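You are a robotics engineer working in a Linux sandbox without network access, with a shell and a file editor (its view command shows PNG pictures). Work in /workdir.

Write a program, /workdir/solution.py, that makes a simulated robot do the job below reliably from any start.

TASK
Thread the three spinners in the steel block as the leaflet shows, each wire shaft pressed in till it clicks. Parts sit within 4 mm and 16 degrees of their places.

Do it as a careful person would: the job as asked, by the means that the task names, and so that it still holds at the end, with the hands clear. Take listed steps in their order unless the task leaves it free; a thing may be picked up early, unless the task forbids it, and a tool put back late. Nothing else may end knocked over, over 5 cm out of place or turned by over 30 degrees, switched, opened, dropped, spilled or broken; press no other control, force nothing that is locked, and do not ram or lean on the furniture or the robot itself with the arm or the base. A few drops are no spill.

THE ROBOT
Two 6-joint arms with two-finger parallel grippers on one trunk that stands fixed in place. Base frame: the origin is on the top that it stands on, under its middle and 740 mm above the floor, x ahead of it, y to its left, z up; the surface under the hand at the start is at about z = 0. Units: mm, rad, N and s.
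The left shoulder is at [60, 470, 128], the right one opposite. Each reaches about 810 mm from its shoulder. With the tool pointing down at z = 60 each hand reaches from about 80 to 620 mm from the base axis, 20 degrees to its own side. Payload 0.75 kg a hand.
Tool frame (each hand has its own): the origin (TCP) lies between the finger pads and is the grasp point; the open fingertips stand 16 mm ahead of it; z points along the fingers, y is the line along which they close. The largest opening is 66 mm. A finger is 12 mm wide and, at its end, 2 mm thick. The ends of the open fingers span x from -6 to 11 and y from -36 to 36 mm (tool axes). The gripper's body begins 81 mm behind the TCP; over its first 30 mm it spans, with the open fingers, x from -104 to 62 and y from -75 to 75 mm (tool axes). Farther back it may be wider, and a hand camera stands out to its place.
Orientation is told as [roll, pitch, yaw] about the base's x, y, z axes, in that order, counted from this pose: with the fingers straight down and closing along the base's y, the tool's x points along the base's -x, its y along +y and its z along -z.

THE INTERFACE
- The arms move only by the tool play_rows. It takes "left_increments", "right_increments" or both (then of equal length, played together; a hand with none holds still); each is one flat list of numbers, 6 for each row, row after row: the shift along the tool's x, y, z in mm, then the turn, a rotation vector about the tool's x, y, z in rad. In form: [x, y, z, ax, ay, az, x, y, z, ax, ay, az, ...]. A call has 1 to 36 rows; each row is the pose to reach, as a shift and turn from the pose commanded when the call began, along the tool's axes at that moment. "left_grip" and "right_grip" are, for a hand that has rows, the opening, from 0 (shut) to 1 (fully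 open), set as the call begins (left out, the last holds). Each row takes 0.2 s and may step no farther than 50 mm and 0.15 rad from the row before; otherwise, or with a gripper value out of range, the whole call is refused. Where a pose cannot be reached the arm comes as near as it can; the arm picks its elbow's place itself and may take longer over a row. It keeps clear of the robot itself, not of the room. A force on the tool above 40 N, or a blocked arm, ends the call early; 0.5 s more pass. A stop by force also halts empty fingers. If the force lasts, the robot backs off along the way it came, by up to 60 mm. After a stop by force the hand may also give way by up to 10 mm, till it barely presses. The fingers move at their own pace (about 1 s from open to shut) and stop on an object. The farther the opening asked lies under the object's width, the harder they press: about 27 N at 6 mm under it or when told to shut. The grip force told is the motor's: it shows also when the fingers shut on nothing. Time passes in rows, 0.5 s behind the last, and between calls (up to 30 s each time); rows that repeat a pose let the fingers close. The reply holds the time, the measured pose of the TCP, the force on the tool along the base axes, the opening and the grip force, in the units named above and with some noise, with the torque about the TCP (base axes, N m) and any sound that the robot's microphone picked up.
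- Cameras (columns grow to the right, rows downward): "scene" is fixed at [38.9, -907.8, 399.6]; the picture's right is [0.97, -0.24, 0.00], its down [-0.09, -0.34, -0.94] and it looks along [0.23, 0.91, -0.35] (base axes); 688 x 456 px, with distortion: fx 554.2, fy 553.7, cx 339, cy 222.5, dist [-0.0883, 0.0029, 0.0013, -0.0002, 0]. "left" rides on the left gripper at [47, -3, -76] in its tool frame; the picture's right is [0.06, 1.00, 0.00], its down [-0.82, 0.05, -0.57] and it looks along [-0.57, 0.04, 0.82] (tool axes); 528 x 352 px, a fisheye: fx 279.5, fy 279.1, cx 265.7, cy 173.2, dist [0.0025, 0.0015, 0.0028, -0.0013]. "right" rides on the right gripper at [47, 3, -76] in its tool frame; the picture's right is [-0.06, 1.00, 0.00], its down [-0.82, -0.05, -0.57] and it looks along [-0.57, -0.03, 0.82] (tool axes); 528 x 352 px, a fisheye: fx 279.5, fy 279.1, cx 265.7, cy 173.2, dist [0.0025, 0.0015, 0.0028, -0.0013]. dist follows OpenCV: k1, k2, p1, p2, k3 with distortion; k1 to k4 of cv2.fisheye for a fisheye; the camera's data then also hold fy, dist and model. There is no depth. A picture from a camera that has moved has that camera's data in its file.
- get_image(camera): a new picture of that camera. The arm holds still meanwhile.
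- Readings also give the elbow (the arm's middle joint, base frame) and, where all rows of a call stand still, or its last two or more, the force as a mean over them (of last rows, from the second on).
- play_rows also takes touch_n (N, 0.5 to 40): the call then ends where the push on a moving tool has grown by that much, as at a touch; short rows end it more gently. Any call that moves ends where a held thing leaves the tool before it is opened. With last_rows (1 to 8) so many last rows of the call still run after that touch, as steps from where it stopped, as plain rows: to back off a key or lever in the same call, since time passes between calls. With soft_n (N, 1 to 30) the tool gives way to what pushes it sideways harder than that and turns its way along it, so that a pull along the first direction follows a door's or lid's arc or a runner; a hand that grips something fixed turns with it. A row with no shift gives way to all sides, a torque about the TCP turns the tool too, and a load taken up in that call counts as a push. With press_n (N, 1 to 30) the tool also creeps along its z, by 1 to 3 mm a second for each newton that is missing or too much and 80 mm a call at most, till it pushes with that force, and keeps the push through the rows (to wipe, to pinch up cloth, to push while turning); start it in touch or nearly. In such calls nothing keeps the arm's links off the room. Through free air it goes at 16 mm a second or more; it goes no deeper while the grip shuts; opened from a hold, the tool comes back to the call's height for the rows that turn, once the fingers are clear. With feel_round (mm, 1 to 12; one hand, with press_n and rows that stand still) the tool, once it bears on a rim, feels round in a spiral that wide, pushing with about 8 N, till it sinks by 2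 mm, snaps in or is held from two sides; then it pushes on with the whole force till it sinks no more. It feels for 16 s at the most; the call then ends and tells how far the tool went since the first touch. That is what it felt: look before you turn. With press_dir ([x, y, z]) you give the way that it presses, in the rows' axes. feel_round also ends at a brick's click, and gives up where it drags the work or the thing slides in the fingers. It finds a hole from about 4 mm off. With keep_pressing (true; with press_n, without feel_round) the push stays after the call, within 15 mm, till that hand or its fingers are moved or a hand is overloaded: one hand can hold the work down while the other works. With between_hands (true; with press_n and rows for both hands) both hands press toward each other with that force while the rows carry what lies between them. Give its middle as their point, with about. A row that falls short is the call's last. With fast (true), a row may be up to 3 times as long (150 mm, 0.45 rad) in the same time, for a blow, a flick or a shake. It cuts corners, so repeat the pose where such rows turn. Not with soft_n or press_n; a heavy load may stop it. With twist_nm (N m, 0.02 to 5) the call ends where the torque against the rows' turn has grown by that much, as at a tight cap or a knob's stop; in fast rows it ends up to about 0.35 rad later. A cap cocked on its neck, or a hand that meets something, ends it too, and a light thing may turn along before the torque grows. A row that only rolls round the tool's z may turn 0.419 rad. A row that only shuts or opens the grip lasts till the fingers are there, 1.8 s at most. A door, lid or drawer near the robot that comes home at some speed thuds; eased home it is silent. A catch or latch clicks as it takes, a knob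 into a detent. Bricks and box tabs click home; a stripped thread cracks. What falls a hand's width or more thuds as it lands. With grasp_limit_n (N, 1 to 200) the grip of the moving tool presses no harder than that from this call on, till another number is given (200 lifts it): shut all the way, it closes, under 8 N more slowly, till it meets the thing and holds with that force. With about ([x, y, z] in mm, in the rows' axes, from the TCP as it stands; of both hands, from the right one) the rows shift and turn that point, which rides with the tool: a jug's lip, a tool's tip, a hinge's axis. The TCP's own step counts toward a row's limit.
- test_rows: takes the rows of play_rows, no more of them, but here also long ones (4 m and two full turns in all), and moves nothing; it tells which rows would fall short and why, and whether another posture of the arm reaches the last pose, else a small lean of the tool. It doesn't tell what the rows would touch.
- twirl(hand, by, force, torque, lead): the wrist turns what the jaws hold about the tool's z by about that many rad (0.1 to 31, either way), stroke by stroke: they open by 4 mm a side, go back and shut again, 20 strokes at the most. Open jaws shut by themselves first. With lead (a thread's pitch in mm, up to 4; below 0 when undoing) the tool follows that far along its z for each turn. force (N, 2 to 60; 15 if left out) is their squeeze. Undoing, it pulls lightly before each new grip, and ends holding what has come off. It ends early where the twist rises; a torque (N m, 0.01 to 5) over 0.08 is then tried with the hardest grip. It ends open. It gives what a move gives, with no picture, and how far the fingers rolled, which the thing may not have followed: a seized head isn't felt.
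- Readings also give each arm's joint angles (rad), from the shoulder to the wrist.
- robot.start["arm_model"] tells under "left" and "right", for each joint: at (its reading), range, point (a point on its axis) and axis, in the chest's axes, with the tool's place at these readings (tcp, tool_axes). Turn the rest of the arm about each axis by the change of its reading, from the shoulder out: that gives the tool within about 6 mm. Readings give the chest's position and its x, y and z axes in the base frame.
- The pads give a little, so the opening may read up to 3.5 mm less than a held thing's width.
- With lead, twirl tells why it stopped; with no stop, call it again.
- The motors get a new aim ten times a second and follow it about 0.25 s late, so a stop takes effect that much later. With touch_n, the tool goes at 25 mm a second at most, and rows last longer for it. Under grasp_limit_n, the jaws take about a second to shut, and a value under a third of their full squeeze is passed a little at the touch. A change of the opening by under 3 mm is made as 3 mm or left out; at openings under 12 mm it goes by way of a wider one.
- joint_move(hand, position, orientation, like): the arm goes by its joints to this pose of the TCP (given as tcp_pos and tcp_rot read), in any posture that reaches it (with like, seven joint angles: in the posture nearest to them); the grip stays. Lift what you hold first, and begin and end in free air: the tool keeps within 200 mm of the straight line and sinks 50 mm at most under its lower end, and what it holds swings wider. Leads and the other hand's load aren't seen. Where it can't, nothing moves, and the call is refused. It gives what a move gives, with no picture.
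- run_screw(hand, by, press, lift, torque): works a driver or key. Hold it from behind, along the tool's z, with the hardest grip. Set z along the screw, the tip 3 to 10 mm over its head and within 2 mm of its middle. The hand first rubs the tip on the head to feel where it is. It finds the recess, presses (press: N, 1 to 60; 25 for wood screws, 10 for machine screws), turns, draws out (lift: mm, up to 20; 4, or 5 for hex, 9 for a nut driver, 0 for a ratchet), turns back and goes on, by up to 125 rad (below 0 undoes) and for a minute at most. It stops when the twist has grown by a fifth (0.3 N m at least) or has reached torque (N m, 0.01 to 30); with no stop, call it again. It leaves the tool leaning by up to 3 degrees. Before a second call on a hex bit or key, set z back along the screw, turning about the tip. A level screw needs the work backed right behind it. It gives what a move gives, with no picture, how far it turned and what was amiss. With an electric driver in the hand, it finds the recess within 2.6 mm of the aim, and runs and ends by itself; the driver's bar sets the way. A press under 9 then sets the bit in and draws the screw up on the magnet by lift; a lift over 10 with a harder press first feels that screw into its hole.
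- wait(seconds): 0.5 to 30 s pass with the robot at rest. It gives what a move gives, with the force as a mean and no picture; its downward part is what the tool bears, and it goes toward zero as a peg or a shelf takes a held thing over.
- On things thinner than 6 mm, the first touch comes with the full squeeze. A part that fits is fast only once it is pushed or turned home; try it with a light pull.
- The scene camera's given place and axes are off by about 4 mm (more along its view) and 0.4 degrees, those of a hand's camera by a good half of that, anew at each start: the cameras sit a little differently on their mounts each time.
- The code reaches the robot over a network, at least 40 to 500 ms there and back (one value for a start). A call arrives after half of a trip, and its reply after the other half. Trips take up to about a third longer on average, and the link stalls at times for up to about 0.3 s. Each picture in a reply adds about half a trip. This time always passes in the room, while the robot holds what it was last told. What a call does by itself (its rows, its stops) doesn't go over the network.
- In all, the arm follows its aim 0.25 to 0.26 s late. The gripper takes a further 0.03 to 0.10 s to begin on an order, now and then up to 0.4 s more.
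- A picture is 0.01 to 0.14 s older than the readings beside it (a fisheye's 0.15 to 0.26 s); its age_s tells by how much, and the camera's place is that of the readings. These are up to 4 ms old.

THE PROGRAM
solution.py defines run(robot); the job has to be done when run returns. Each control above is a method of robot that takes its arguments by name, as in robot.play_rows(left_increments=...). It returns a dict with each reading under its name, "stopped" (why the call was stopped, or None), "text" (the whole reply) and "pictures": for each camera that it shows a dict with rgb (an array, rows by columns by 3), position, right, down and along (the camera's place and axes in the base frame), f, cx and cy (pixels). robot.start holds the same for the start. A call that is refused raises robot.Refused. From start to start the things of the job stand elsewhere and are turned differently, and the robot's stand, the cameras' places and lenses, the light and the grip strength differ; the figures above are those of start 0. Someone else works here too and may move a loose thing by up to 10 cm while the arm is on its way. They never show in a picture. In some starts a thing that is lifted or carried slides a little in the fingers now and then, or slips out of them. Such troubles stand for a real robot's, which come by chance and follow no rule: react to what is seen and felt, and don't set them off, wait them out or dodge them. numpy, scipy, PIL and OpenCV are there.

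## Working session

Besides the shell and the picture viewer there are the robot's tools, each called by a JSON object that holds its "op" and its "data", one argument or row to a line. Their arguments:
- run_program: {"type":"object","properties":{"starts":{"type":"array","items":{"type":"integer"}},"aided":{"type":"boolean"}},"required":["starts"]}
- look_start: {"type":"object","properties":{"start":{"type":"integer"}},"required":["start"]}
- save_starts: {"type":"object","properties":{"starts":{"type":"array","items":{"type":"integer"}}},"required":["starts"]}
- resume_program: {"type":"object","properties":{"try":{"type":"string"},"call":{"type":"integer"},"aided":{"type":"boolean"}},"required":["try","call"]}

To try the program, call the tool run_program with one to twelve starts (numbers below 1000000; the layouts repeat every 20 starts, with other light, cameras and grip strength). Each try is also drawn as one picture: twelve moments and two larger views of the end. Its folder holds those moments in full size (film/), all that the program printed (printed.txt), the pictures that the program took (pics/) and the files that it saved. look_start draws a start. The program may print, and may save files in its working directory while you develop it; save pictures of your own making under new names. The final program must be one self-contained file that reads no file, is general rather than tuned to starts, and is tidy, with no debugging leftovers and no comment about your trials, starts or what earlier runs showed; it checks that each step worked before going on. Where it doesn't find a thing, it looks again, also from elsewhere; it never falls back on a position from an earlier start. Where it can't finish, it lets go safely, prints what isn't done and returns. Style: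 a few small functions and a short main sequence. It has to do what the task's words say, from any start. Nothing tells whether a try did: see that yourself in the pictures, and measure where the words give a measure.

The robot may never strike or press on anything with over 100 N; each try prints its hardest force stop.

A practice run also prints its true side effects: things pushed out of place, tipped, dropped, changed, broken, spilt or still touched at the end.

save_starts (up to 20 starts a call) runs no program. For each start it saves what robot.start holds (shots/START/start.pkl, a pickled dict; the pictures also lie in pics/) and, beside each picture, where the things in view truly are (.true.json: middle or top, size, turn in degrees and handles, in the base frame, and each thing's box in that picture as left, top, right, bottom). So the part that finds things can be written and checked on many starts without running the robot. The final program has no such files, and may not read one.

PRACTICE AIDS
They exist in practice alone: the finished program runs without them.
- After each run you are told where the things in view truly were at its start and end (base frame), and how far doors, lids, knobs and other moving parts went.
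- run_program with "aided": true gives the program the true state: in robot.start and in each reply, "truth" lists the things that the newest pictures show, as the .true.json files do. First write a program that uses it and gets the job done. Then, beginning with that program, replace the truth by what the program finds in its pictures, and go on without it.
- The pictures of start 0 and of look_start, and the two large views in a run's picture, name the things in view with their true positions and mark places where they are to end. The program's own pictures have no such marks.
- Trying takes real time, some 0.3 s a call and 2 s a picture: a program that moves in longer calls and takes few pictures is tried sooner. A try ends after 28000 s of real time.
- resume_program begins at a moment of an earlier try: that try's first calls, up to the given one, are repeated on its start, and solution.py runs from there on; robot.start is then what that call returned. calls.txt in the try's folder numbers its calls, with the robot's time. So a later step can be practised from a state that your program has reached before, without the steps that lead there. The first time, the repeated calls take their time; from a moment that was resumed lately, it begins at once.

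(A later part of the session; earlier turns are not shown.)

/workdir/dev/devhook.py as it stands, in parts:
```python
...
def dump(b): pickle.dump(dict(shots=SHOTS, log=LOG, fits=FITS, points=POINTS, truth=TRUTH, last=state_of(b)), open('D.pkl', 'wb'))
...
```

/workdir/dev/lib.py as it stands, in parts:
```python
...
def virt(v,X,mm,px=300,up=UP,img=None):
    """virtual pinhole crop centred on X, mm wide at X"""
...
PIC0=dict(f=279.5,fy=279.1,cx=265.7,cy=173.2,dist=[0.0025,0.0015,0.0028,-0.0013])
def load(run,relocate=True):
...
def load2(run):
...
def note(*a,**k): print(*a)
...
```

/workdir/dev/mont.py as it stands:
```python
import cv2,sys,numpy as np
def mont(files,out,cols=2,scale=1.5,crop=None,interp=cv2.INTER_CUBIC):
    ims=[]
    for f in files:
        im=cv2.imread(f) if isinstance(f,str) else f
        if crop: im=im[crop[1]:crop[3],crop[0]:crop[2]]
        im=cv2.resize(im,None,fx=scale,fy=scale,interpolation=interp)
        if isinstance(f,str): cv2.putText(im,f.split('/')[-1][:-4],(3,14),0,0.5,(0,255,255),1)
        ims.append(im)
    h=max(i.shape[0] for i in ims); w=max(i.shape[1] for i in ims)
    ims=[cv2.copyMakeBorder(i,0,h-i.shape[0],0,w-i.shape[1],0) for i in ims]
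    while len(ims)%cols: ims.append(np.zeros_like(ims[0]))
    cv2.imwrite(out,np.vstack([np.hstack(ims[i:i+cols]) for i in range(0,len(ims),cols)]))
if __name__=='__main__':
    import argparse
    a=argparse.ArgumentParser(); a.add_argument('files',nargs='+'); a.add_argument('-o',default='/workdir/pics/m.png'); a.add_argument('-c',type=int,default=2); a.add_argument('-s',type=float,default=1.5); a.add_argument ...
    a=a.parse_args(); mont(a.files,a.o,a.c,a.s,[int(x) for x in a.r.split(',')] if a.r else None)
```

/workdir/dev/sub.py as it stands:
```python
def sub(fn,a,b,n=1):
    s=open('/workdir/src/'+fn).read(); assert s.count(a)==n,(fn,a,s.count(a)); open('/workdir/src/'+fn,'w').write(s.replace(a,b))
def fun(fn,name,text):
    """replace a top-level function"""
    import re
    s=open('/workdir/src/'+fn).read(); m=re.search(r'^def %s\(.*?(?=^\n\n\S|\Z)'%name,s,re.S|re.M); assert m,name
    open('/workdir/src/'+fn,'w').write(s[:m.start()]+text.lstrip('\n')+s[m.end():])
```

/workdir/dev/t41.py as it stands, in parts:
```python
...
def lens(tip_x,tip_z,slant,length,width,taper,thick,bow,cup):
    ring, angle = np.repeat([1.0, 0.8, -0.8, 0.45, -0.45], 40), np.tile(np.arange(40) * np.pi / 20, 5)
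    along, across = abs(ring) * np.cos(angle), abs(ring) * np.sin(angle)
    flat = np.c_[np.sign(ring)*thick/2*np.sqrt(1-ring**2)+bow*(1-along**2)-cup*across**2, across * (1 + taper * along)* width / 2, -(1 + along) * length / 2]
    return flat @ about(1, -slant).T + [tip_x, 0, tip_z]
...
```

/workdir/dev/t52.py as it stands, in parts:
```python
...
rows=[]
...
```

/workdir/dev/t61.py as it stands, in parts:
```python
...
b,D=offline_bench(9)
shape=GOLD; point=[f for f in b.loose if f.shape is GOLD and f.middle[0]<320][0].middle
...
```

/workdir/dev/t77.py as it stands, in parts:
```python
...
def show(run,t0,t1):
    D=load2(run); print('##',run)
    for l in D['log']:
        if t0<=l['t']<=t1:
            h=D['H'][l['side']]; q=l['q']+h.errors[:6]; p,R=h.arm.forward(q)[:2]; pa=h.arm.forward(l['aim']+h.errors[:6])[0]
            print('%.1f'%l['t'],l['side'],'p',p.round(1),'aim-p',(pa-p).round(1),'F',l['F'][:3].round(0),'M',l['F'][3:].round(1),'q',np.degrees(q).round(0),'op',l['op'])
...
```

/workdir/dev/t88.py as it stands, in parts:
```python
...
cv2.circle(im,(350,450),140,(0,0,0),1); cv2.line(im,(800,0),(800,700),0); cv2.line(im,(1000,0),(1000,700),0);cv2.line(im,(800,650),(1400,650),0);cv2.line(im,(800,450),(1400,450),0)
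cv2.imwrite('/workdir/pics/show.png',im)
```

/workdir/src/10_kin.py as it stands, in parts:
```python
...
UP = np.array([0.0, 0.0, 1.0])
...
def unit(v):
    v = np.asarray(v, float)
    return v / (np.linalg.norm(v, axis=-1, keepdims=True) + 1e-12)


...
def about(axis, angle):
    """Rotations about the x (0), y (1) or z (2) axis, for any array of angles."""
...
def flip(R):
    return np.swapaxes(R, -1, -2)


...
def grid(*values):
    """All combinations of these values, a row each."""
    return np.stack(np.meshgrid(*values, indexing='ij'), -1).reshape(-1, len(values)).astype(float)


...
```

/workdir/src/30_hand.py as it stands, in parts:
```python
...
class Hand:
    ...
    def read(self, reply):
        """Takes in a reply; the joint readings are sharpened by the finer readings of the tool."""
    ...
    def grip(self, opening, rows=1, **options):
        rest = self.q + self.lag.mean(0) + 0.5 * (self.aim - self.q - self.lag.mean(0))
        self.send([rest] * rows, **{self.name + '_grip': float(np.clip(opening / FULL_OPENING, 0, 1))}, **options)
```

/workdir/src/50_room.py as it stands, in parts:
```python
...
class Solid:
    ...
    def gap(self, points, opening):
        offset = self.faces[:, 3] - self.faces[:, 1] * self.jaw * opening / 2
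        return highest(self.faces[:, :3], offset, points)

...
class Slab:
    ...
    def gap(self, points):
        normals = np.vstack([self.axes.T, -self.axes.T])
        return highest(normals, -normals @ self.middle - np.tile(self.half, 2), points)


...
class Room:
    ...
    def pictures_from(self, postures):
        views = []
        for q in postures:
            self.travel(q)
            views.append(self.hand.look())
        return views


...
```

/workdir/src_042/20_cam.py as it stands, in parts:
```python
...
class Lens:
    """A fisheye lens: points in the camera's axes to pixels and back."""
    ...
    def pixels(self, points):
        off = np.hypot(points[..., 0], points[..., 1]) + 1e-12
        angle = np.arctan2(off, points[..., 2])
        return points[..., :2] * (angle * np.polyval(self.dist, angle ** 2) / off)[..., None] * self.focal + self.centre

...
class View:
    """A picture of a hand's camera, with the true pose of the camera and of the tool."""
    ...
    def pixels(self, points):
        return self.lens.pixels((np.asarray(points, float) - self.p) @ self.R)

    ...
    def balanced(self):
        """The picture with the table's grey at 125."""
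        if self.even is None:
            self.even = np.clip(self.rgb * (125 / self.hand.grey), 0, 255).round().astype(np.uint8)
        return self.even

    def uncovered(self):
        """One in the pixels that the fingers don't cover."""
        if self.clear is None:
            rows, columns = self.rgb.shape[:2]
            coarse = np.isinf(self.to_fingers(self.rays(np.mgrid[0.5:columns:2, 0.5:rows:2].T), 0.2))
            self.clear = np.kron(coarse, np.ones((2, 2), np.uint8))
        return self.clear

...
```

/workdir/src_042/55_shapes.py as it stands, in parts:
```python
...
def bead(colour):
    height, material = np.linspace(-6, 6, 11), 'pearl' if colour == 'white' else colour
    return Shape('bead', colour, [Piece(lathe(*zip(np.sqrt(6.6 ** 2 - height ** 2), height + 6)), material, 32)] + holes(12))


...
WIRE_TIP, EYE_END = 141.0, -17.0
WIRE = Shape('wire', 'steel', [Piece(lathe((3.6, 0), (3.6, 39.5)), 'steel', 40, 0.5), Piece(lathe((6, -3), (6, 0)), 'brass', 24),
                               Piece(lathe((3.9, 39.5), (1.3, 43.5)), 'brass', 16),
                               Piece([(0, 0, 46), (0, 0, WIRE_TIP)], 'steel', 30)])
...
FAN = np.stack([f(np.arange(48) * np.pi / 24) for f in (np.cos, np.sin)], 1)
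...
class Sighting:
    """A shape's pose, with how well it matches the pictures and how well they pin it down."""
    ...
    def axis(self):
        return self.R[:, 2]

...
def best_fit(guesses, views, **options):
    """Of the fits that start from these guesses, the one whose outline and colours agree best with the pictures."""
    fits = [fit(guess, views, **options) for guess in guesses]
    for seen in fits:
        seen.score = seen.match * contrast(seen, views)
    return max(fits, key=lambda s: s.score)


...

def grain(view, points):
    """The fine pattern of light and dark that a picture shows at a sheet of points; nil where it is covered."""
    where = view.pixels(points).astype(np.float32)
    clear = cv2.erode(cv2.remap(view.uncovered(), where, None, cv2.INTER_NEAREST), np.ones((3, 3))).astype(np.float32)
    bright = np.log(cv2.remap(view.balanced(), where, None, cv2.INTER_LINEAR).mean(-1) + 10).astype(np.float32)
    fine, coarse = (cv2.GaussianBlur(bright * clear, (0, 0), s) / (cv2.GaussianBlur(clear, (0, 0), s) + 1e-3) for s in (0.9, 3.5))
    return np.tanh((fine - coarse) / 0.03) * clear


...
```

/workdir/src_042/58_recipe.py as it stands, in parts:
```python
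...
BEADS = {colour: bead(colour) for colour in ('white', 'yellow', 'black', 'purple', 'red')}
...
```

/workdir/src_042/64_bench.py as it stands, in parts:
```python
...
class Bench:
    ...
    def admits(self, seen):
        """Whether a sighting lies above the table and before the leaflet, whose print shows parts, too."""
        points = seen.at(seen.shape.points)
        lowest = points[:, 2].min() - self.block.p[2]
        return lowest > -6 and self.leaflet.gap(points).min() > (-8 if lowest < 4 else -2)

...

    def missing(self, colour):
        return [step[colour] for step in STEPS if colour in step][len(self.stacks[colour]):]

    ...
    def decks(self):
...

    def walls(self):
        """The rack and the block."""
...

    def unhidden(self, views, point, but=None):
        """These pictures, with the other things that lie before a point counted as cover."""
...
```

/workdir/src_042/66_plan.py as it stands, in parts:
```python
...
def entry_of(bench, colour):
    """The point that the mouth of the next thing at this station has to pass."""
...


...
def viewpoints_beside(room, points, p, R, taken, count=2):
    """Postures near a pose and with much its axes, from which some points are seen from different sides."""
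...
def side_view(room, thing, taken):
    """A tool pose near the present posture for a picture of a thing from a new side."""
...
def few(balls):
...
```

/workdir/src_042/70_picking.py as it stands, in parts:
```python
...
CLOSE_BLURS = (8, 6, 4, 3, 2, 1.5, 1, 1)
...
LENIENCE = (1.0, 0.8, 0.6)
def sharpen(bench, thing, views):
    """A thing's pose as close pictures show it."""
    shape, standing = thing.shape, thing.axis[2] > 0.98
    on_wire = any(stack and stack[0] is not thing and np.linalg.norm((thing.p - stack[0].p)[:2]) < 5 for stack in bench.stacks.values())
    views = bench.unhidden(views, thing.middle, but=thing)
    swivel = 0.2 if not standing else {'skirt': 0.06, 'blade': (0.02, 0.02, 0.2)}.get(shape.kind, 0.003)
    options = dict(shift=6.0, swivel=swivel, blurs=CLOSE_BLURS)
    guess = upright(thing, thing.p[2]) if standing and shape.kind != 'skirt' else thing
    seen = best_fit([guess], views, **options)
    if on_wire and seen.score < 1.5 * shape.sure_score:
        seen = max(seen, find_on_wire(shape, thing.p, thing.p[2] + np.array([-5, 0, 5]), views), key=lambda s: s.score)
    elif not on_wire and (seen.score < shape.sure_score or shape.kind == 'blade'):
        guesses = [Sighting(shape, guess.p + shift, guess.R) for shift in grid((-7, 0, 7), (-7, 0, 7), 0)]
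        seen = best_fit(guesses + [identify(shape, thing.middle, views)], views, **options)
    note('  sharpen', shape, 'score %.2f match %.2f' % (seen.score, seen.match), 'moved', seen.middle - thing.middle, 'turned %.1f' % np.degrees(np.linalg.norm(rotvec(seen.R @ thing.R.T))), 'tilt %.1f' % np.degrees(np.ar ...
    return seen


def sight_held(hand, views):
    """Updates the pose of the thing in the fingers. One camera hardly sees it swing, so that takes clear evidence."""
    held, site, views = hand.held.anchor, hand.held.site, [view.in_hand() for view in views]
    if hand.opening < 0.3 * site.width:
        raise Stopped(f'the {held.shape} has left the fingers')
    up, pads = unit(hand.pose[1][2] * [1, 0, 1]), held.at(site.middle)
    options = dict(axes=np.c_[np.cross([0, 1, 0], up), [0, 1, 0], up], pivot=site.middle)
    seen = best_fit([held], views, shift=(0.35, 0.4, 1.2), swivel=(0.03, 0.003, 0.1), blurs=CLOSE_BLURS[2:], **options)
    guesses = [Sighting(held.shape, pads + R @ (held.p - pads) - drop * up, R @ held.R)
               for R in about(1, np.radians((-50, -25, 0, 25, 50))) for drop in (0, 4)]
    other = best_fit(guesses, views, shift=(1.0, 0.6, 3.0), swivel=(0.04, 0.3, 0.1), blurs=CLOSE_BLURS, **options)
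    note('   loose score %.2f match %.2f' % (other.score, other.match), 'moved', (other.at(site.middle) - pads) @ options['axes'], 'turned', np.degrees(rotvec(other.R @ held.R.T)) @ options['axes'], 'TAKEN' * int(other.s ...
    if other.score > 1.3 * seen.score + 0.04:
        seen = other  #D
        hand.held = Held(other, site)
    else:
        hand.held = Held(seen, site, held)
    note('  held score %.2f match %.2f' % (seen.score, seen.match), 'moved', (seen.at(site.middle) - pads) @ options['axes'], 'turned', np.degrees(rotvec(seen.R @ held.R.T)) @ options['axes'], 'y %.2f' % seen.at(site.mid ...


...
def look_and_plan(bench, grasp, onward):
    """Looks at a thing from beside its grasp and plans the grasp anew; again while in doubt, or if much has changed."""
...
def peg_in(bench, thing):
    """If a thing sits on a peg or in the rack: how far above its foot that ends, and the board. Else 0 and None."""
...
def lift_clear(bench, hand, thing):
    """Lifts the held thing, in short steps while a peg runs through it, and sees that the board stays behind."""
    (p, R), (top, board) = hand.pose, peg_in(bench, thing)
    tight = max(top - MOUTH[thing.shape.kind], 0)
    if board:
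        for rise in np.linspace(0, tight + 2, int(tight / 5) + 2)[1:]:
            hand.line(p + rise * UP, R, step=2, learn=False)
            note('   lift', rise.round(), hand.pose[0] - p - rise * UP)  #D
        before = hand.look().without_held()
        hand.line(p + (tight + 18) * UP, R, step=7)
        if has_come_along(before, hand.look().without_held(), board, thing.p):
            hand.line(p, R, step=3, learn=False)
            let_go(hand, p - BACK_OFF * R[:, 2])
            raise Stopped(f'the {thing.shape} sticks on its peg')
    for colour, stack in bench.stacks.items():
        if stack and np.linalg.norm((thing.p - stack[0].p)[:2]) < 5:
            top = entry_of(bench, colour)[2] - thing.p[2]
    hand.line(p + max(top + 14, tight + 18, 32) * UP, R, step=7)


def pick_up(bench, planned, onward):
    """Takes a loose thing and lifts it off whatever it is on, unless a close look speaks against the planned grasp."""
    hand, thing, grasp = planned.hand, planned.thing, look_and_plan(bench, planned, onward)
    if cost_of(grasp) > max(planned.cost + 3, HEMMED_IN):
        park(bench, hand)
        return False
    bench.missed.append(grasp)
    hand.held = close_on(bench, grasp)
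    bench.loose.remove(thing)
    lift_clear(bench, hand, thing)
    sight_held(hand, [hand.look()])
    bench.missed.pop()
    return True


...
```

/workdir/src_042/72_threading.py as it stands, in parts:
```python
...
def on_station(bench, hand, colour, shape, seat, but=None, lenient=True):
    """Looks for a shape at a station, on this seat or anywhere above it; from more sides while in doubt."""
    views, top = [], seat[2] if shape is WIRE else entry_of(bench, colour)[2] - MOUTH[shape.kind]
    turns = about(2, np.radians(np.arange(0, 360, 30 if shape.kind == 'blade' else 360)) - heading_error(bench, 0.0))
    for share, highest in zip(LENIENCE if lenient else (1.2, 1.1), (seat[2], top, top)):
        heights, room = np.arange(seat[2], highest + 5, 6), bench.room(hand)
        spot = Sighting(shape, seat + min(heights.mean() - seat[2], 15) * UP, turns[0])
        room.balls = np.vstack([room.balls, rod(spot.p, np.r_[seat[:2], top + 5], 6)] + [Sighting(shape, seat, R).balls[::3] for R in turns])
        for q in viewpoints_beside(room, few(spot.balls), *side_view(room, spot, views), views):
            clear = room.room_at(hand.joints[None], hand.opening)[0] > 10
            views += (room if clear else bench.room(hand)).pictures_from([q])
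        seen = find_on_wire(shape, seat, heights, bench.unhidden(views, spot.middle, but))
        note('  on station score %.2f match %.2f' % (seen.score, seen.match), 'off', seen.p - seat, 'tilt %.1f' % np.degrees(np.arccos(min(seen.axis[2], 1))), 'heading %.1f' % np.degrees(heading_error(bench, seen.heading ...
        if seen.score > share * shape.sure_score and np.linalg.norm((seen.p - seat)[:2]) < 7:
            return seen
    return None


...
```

```bash
cd /workdir/dev; cat > t92.py <<'E'
from lib import *
S=[]
for run in sorted(glob.glob('/workdir/runs/04[12]_start*/D.pkl')):
    run=run.split('/')[3]; D=load2(run); first=None
    for k,f in enumerate(D['fits']):
        w=f['word'].strip()
        if w.startswith('in hand'): first=f; 
        if f['shape'].startswith('bead') and w.startswith('held'):
            s,vs=D['fitted'](k); out=[]
            for v in vs:
                u=v.pixels(s.middle).astype(int); a=np.maximum(u-50,0)
                c=lambda im:im[a[1]:a[1]+100,a[0]:a[0]+100].copy()
                v.p,v.R,v.tool_p,v.tool_R
                out.append((c(v.balanced()),c(v.uncovered()),v.p,v.R,v.lens.focal,v.lens.centre-a,v.lens.dist))
            S.append((run,k,s.shape.colour,s.middle,first['R'],out))
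pickle.dump(S,open('/tmp/held_beads.pkl','wb')); print(len(S))
E
time python3 t92.py
cat > t93.py <<'E'
from lib import *
exec(open('hole.py').read())
S=pickle.load(open('/tmp/held_beads.pkl','rb'))
def mk(o):
    v=View.__new__(View); v.even,v.clear,v.p,v.R=o[:4]; v.lens=Lens(PIC0); v.lens.focal,v.lens.centre,v.lens.dist=o[4:]; return v
R={}
for run,k,col,mid,R0,out in S:
    if run=='042_start169' and k>115: continue
    vs=[mk(o) for o in out]; sh=BEADS[col]; b=Sighting(sh,mid-R0@sh.middle,R0)
    sg=hole_signs(b,vs,np.vstack([b.axis,HALF_BALL])); j=sg[1:].argmax(); a=HALF_BALL[j]
    off=np.degrees(np.arccos(min(abs(a@b.axis),1))); face=abs(b.axis@unit(vs[0].p-mid))
    R.setdefault(col,[]).append((len(vs),face,sg[0],sg[1+j],off,k))
for col,r in R.items():
    r=np.array(r); see=r[:,1]>0.5
    print(col,len(r),'facing',see.sum(),'true sign pct',np.percentile(r[see,2],[5,25,50]).round(2),'off pct',np.percentile(r[see,4],[50,75,90,97]).round(),'| wrong peaks',np.sort(r[r[:,4]>22,3])[::-1][:8].round(2))
E
cat > hole.py <<'E'
HALF_BALL = unit(grid(*[np.arange(-1, 1.01, 0.125)] * 2, np.arange(0, 1.01, 0.125)))
HALF_BALL = (lambda k: np.c_[np.sqrt(1 - k[:, None] ** 2) * np.c_[np.cos(2.4 * np.arange(500)), np.sin(2.4 * np.arange(500))], k])((np.arange(500) + 0.5) / 500)


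def hole_signs(bead, views, axes):
    """How clearly the pictures show a bead's hole, as a dark spot, if it runs along each of these axes."""
    first = unit(np.cross(axes, [0.31, 0.52, 0.8]))
    ring, signs, weights = FAN[::4] @ np.stack([first, np.cross(axes, first)], 1), 0, 0.3
    for view in views:
        facing = axes @ unit(view.p - bead.middle)
        mouth = bead.middle + 5.7 * np.sign(facing)[:, None] * axes
        where = view.pixels(mouth[:, None] + np.hstack([0.8 * ring, 3.0 * ring])).astype(np.float32)
        bright = np.log(cv2.remap(view.balanced().astype(np.float32), where, None, cv2.INTER_LINEAR).sum(-1) + 30)
        weight = np.clip(3 * abs(facing) - 1, 0, 1) * cv2.remap(view.uncovered(), where, None, cv2.INTER_NEAREST).all(1)
        darker = np.percentile(bright[:, 12:], 25, axis=1) - np.median(bright[:, :12], 1)
        signs, weights = signs + weight * np.tanh(darker / 0.25), weights + weight
    return signs / weights
E
python3 t93.py
```

```text
384
black 49 facing 38 true sign pct [-0.11  0.64  0.76] off pct [  7.   9.  11.  14.] | wrong peaks [ 0.75  0.68  0.6   0.56  0.51  0.36  0.31  0.07]
yellow 45 facing 45 true sign pct [ 0.13  0.66  0.75] off pct [  6.   7.   9.  13.] | wrong peaks []
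white 129 facing 112 true sign pct [ 0.31  0.68  0.73] off pct [  5.   7.   8.  11.] | wrong peaks [ 0.31  0.29  0.06  0.04  0.03  0.    0.    0.  ]
purple 42 facing 38 true sign pct [ 0.54  0.72  0.77] off pct [ 5.  8.  9.  9.] | wrong peaks [ 0.25  0.  ]
red 73 facing 61 true sign pct [-0.24  0.6   0.75] off pct [  7.   9.  12.  22.] | wrong peaks [ 0.62  0.38  0.23  0.02  0.    0.  ]
real	0m23.567s
user	0m23.223s
sys	0m0.384s
```

```bash
cd /workdir/dev; cat > t94.py <<'E'
from lib import *
src=open('hole.py').read()
S=pickle.load(open('/tmp/held_beads.pkl','rb'))
def mk(o):
    v=View.__new__(View); v.even,v.clear,v.p,v.R=o[:4]; v.lens=Lens(PIC0); v.lens.focal,v.lens.centre,v.lens.dist=o[4:]; return v
for depth in (5.0,5.3,5.7,6.0):
    exec(src.replace('5.7',str(depth))); rows=[]; ims=[]
    for run,k,col,mid,R0,out in S:
        if run=='042_start169' and k>115: continue
        vs=[mk(o) for o in out]; sh=BEADS[col]; b=Sighting(sh,mid-R0@sh.middle,R0)
        sg=hole_signs(b,vs,HALF_BALL); j=sg.argmax(); a=HALF_BALL[j]*np.sign(HALF_BALL[j]@b.axis); e=unit(vs[0].p-mid)
        off=np.degrees(np.arccos(min(abs(a@b.axis),1)))
        if sg[j]>0.4: rows.append((np.degrees(np.arccos(abs(a@e))-np.arccos(abs(b.axis@e))),off,abs(b.axis@e)))
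        if off>20 and sg[j]>0.3:
            im,pr=virt(vs[0],mid,24,150,img=np.clip(vs[0].even*2.,0,255).astype(np.uint8),up=-UP)
            for d,c in ((a,(0,0,255)),(b.axis,(0,255,0))): cv2.circle(im,tuple(pr(mid+depth*d*np.sign(d@e)).astype(int).tolist()),3,c,1)
            cv2.putText(im,'%s #%d %.2f'%(run[-3:],k,sg[j]),(2,12),0,.4,(0,255,255),1); ims.append(im)
    r=np.array(rows); print(depth,len(r),'bias',np.median(r[:,0]).round(1),'off',np.percentile(r[:,1],[50,75,90]).round(),len(ims))
    if depth==5.7: mont(ims,'/workdir/pics/show.png',8,1)
E
python3 t94.py
```

```text
5.0 302 bias 1.1 off [ 5.  7.  9.] 11
5.3 309 bias -2.7 off [ 5.  7.  9.] 8
5.7 307 bias -4.0 off [  6.   8.  11.] 11
6.0 309 bias -7.2 off [  8.  11.  14.] 10
```

View /workdir/pics/show.png

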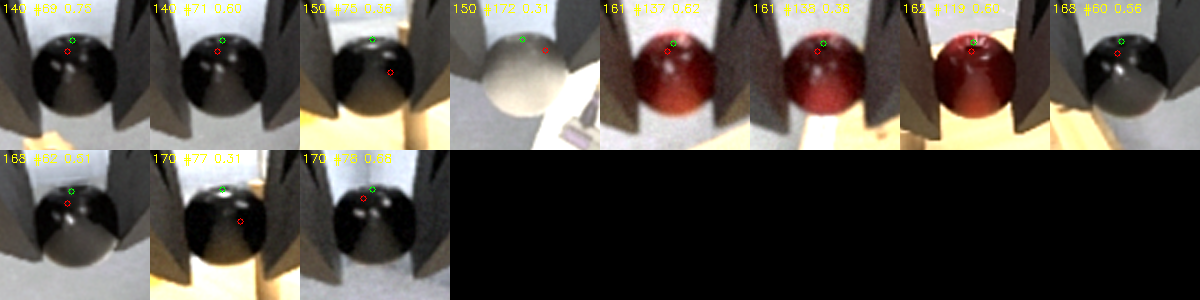

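```bash
cd /workdir/dev; python3 - <<'E'
from sub import *
sub('55_shapes.py','''def grain(view, points):''','''def hole_of(bead, views):
    """The upward direction in which the pictures show a bead's hole as a dark spot, and how clearly (up to 1)."""
    count = np.arange(1000)
    axes = (about(2, 2.4 * count) @ about(1, np.arccos(count / 1000)))
    ring, axes, signs, weights = FAN[::4] @ flip(axes[..., :2]), axes[..., 2], 0, 0.6
    for view in views:
        facing = axes @ unit(view.p - bead.middle)
        mouth = bead.middle + 5.2 * np.sign(facing)[:, None] * axes
        where = view.pixels(mouth[:, None] + np.hstack([0.8 * ring, 3.0 * ring])).astype(np.float32)
        bright = np.log(cv2.remap(view.balanced().astype(np.float32), where, None, cv2.INTER_LINEAR).sum(-1) + 30)
        weight = np.clip(3 * abs(facing) - 1, 0, 1) * cv2.remap(view.uncovered(), where, None, cv2.INTER_NEAREST).all(1)
        darker = np.percentile(bright[:, 12:], 25, axis=1) - np.median(bright[:, :12], 1)
        signs, weights = signs + weight * np.tanh(darker / 0.25), weights + weight
    signs = signs / weights
    along = axes @ axes[signs.argmax()]
    axis = unit((np.maximum(signs - 0.7 * signs.max(), 1e-9) * along * (abs(along) > 0.93)) @ axes)
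    return axis * np.copysign(1, axis[2]), signs.max()


def grain(view, points):''')
sub('70_picking.py','''    note('  sharpen',''','''    if shape.kind == 'bead' and not standing:
        seen.p, seen.R = seen.middle - thing.R @ shape.middle, thing.R
    note('  sharpen',''')
sub('70_picking.py','''    on_wire = any(stack and stack[0] is not thing and np.linalg.norm((thing.p - stack[0].p)[:2]) < 5 for stack in bench.stacks.values())
    views = bench.unhidden(views, thing.middle, but=thing)
''','''    on_wire, views = bench.wire_in(thing), bench.unhidden(views, thing.middle, but=thing)
''')
sub('70_picking.py','''    for colour, stack in bench.stacks.items():
        if stack and np.linalg.norm((thing.p - stack[0].p)[:2]) < 5:
            top = entry_of(bench, colour)[2] - thing.p[2]
''','''    if bench.wire_in(thing):
        top = bench.wire_in(thing).p[2] + WIRE_TIP - thing.p[2]
''')
sub('64_bench.py','''    def missing(self, colour):''','''    def wire_in(self, thing):
        """The wire in the block that runs through a thing, or None."""
        wires = [stack[0] for stack in self.stacks.values() if stack and stack[0] is not thing]
        return next((wire for wire in wires if np.linalg.norm((thing.p - wire.p)[:2]) < 5), None)

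    def missing(self, colour):''')
sub('70_picking.py','''    guesses = [Sighting(held.shape, pads + R @ (held.p - pads) - drop * up, R @ held.R)
               for R in about(1, np.radians((-50, -25, 0, 25, 50))) for drop in (0, 4)]
    other = best_fit(guesses, views, shift=(1.0, 0.6, 3.0), swivel=(0.04, 0.3, 0.1), blurs=CLOSE_BLURS, **options)
''','''    swings, swivel = ([0], 0.003) if held.shape.kind == 'bead' else ((-50, -25, 0, 25, 50), (0.04, 0.3, 0.1))
    guesses = [Sighting(held.shape, pads + R @ (held.p - pads) - drop * up, R @ held.R)
               for R in about(1, np.radians(swings)) for drop in (0, 4)]
    other = best_fit(guesses, views, shift=(1.0, 0.6, 3.0), swivel=swivel, blurs=CLOSE_BLURS, **options)
''')
sub('70_picking.py','''One camera hardly sees it swing, so that takes clear evidence."""''','''A swing takes clear evidence, and a bead's outline gives none."""''')
sub('70_picking.py','''def pick_up(bench, planned, onward):
    """Takes a loose thing and lifts it off whatever it is on, unless a close look speaks against the planned grasp."""
    hand, thing, grasp = planned.hand, planned.thing, look_and_plan(bench, planned, onward)
''','''def sight_hole(bench, hand, bead):
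    """Finds which way the hole points in a bead that may have rolled, from as many sides as that takes."""
    views = []
    hand.grip(45, 4)
    for wanted in (1.0, 0.5, 0.4, 0.3, 0.2):
        room = bench.room(hand)
        views += room.pictures_from(viewpoints_beside(room, few(bead.balls), *side_view(room, bead, views), views))
        seen = sharpen(bench, bead, views)
        if seen.score > LENIENCE[-1] * bead.shape.sure_score and bench.admits(seen):
            axis, sign = hole_of(seen, bench.unhidden(views, seen.middle, but=bead))
            note('  hole %.2f' % sign, 'tilt %.0f azimuth %.0f' % tuple(np.degrees([np.arccos(axis[2]), np.arctan2(axis[1], axis[0])])))  #D
            bead.R = about(2, np.arctan2(axis[1], axis[0])) @ about(1, np.arccos(axis[2]))
            bead.p = seen.middle - bead.R @ bead.shape.middle
            if sign > wanted:
                return


def pick_up(bench, planned, onward):
    """Takes a loose thing and lifts it off whatever it is on, unless a close look speaks against the planned grasp."""
    hand, thing = planned.hand, planned.thing
    if thing.shape.kind == 'bead' and not peg_in(bench, thing)[1] and not bench.wire_in(thing):
        sight_hole(bench, hand, thing)
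    grasp = look_and_plan(bench, planned, onward)
''')
sub('72_threading.py','''        if seen.score > share * shape.sure_score and np.linalg.norm((seen.p - seat)[:2]) < 7:
''','''        on_it = np.linalg.norm((seen.p - seat)[:2]) < 7 and (shape is WIRE or seen.p[2] < top + 3)
        if on_it and seen.score > share * shape.sure_score:
''')
E
grep -n "def seat_of" -A10 ../src/66_plan.py | head -12; sed -i 's/axes = (about(2, 2.4 \* count) @ about(1, np.arccos(count \/ 1000)))/axes = about(2, 2.4 * count) @ about(1, np.arccos(count \/ 1000))/' ../src/55_shapes.py
cat > t95.py <<'E'
from lib import *
D=load2('042_start169'); ims=[]
for k in (118,122,146,164):
    s,vs=D['fitted'](k); a,sg=hole_of(s,vs); print(k,len(vs),a,sg)
    for v in vs[:3]:
        im,pr=virt(v,s.middle,24,150,img=v.balanced()); e=unit(v.p-s.middle); cv2.circle(im,tuple(pr(s.middle+5.2*a*np.sign(a@e)).astype(int).tolist()),3,(0,0,255),1); cv2.putText(im,'#%d %.2f'%(k,sg),(2,12),0,.4,(0,255,255),1); ims.append(im)
mont(ims,'/workdir/pics/show.png',9,1)
E
python3 t95.py
```

```text
45:def seat_of(bench, colour, below=None):
46-    """Where the foot of the next thing at this station is to end, or of the one with so many things below it."""
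47-    stack, hole = bench.stacks[colour][:below], bench.hole(colour)
48-    return np.r_[(stack[0].p if stack else hole)[:2], hole[2] + 3 + sum(HEIGHT[thing.shape.kind] for thing in stack)]
49-
50-
51-def entry_of(bench, colour):
52-    """The point that the mouth of the next thing at this station has to pass."""
53-    stack, hole = bench.stacks[colour], bench.hole(colour)
54-    return np.r_[stack[0].p[:2], hole[2] + 3 + WIRE_TIP] if stack else hole
55-
118 6 [-0.93 -0.08  0.35] 0.20368153790311055
122 2 [ 0.3   0.95  0.02] 0.0
146 2 [-0.43 -0.6   0.67] 0.7683059114676255
164 2 [ 0.58 -0.82  0.02] 0.42524331001252186
```

View /workdir/pics/show.png

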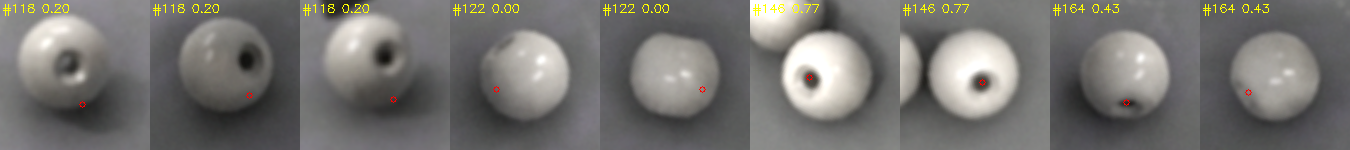

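```bash
cd /workdir/dev; python3 - <<'E'
from sub import *
fun('70_picking.py','sight_hole','''
def sight_hole(bench, hand, bead):
    """Finds which way the hole points in a bead that may have rolled, from as many sides as that takes."""
    places, views = bead.middle * [1, 1, 0] + grid((-10, 0, 10), (-10, 0, 10), 1), []
    places[:, 2] = np.max([slab.half[2] * (slab.gap(places) < 0) for slab in bench.decks() + bench.walls()], 0)
    guesses = [Sighting(bead.shape, place, np.eye(3)) for place in places]
    hand.grip(45, 4)
    for wanted in (1.0, 0.5, 0.4, 0.3, 0.2):
        room = bench.room(hand)
        views += room.pictures_from(viewpoints_beside(room, few(bead.balls), *side_view(room, bead, views), views))
        clear = bench.unhidden(views, bead.middle, but=bead)
        seen = best_fit(guesses, clear, shift=(6, 6, 0.5), swivel=0.003, blurs=CLOSE_BLURS)
        axis, sign = hole_of(seen, clear)
        note('  hole %.2f score %.2f' % (sign, seen.score), seen.p, 'tilt %.0f azimuth %.0f' % tuple(np.degrees([np.arccos(axis[2]), np.arctan2(axis[1], axis[0])])), fits=[(seen, clear)])  #D
        if seen.score > LENIENCE[-1] * bead.shape.sure_score:
            bead.R = about(2, np.arctan2(axis[1], axis[0])) @ about(1, np.arccos(axis[2]))
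            bead.p = seen.middle - bead.R @ bead.shape.middle
            if sign > wanted:
                return
''')
E
cat > t95.py <<'E'
from lib import *
D=load2('042_start169'); ims=[]
for k,at in ((116,(237.1,-118.7)),(118,(237.1,-118.7)),(119,(237.1,-118.7)),(146,(140.7,-99.7)),(164,(239.6,-127.5))):
    s,vs=D['fitted'](k); s=best_fit([Sighting(s.shape,np.r_[at,0]+g,np.eye(3)) for g in grid((-10,0,10),(-10,0,10),0)],vs,shift=(6,6,.5),swivel=.003,blurs=CLOSE_BLURS); a,sg=hole_of(s,vs); print(k,len(vs),s.p,s.score,a,sg)
    for v in vs[:3]:
        im,pr=virt(v,s.middle,24,110,img=v.balanced()); e=unit(v.p-s.middle); cv2.circle(im,tuple(pr(s.middle+5.2*a*np.sign(a@e)).astype(int).tolist()),3,(0,0,255),1); cv2.putText(im,'#%d %.2f'%(k,sg),(2,12),0,.4,(0,255,255),1); ims.append(im)
mont(ims,'/workdir/pics/show.png',12,1)
E
python3 t95.py
```

```text
116 2 [ 228.32 -116.95    0.35] 0.26198196559567255 [ 0.72  0.03  0.69] 0.7609416888310359
118 6 [ 228.13 -116.87    0.13] 0.28770838079090794 [ 0.73  0.03  0.68] 0.8973264242663529
119 2 [ 227.92 -116.99    0.55] 0.2944915071650405 [ 0.75  0.01  0.66] 0.7652718691783094
146 2 [132.27 -84.89  -0.23] 0.6194558916445607 [ 0.74  0.21  0.64] 0.1145683277917801
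164 2 [ 240.57 -126.5     0.41] 0.5612932213617982 [ 0.58 -0.81  0.02] 0.4209899086944617
```

View /workdir/pics/show.png

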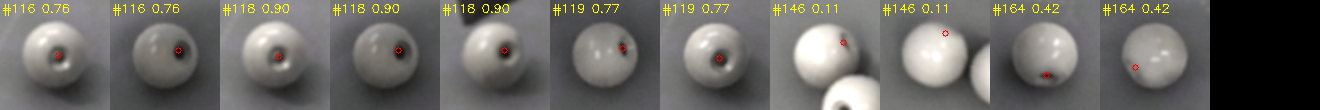

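```bash
cd /workdir; ls; wc -l src/*; cat build.sh
```

```text
__pycache__
build.sh
dev
pics
runs
shots
solution.py
src
src_032
src_033
src_041
src_042
src_hold
start0
tab.py
   125 src/10_kin.py
   111 src/20_cam.py
   182 src/30_hand.py
   107 src/40_calib.py
   197 src/50_room.py
   417 src/55_shapes.py
    17 src/58_recipe.py
    34 src/60_survey.py
   117 src/62_finding.py
   101 src/64_bench.py
   237 src/66_plan.py
   261 src/70_picking.py
   189 src/72_threading.py
   143 src/80_job.py
  2238 total
#!/bin/bash
# ./build.sh [devmain.py]  -> solution.py ; lines that end in #D are for development only
cd /workdir
if [ -n "$1" ]; then cat src/[0-8]*.py dev/devhook.py "$1" > solution.py; else cat src/[0-9]*.py | grep -v '#D$' > solution.py; fi
python3 -m py_compile solution.py && wc -l solution.py
```

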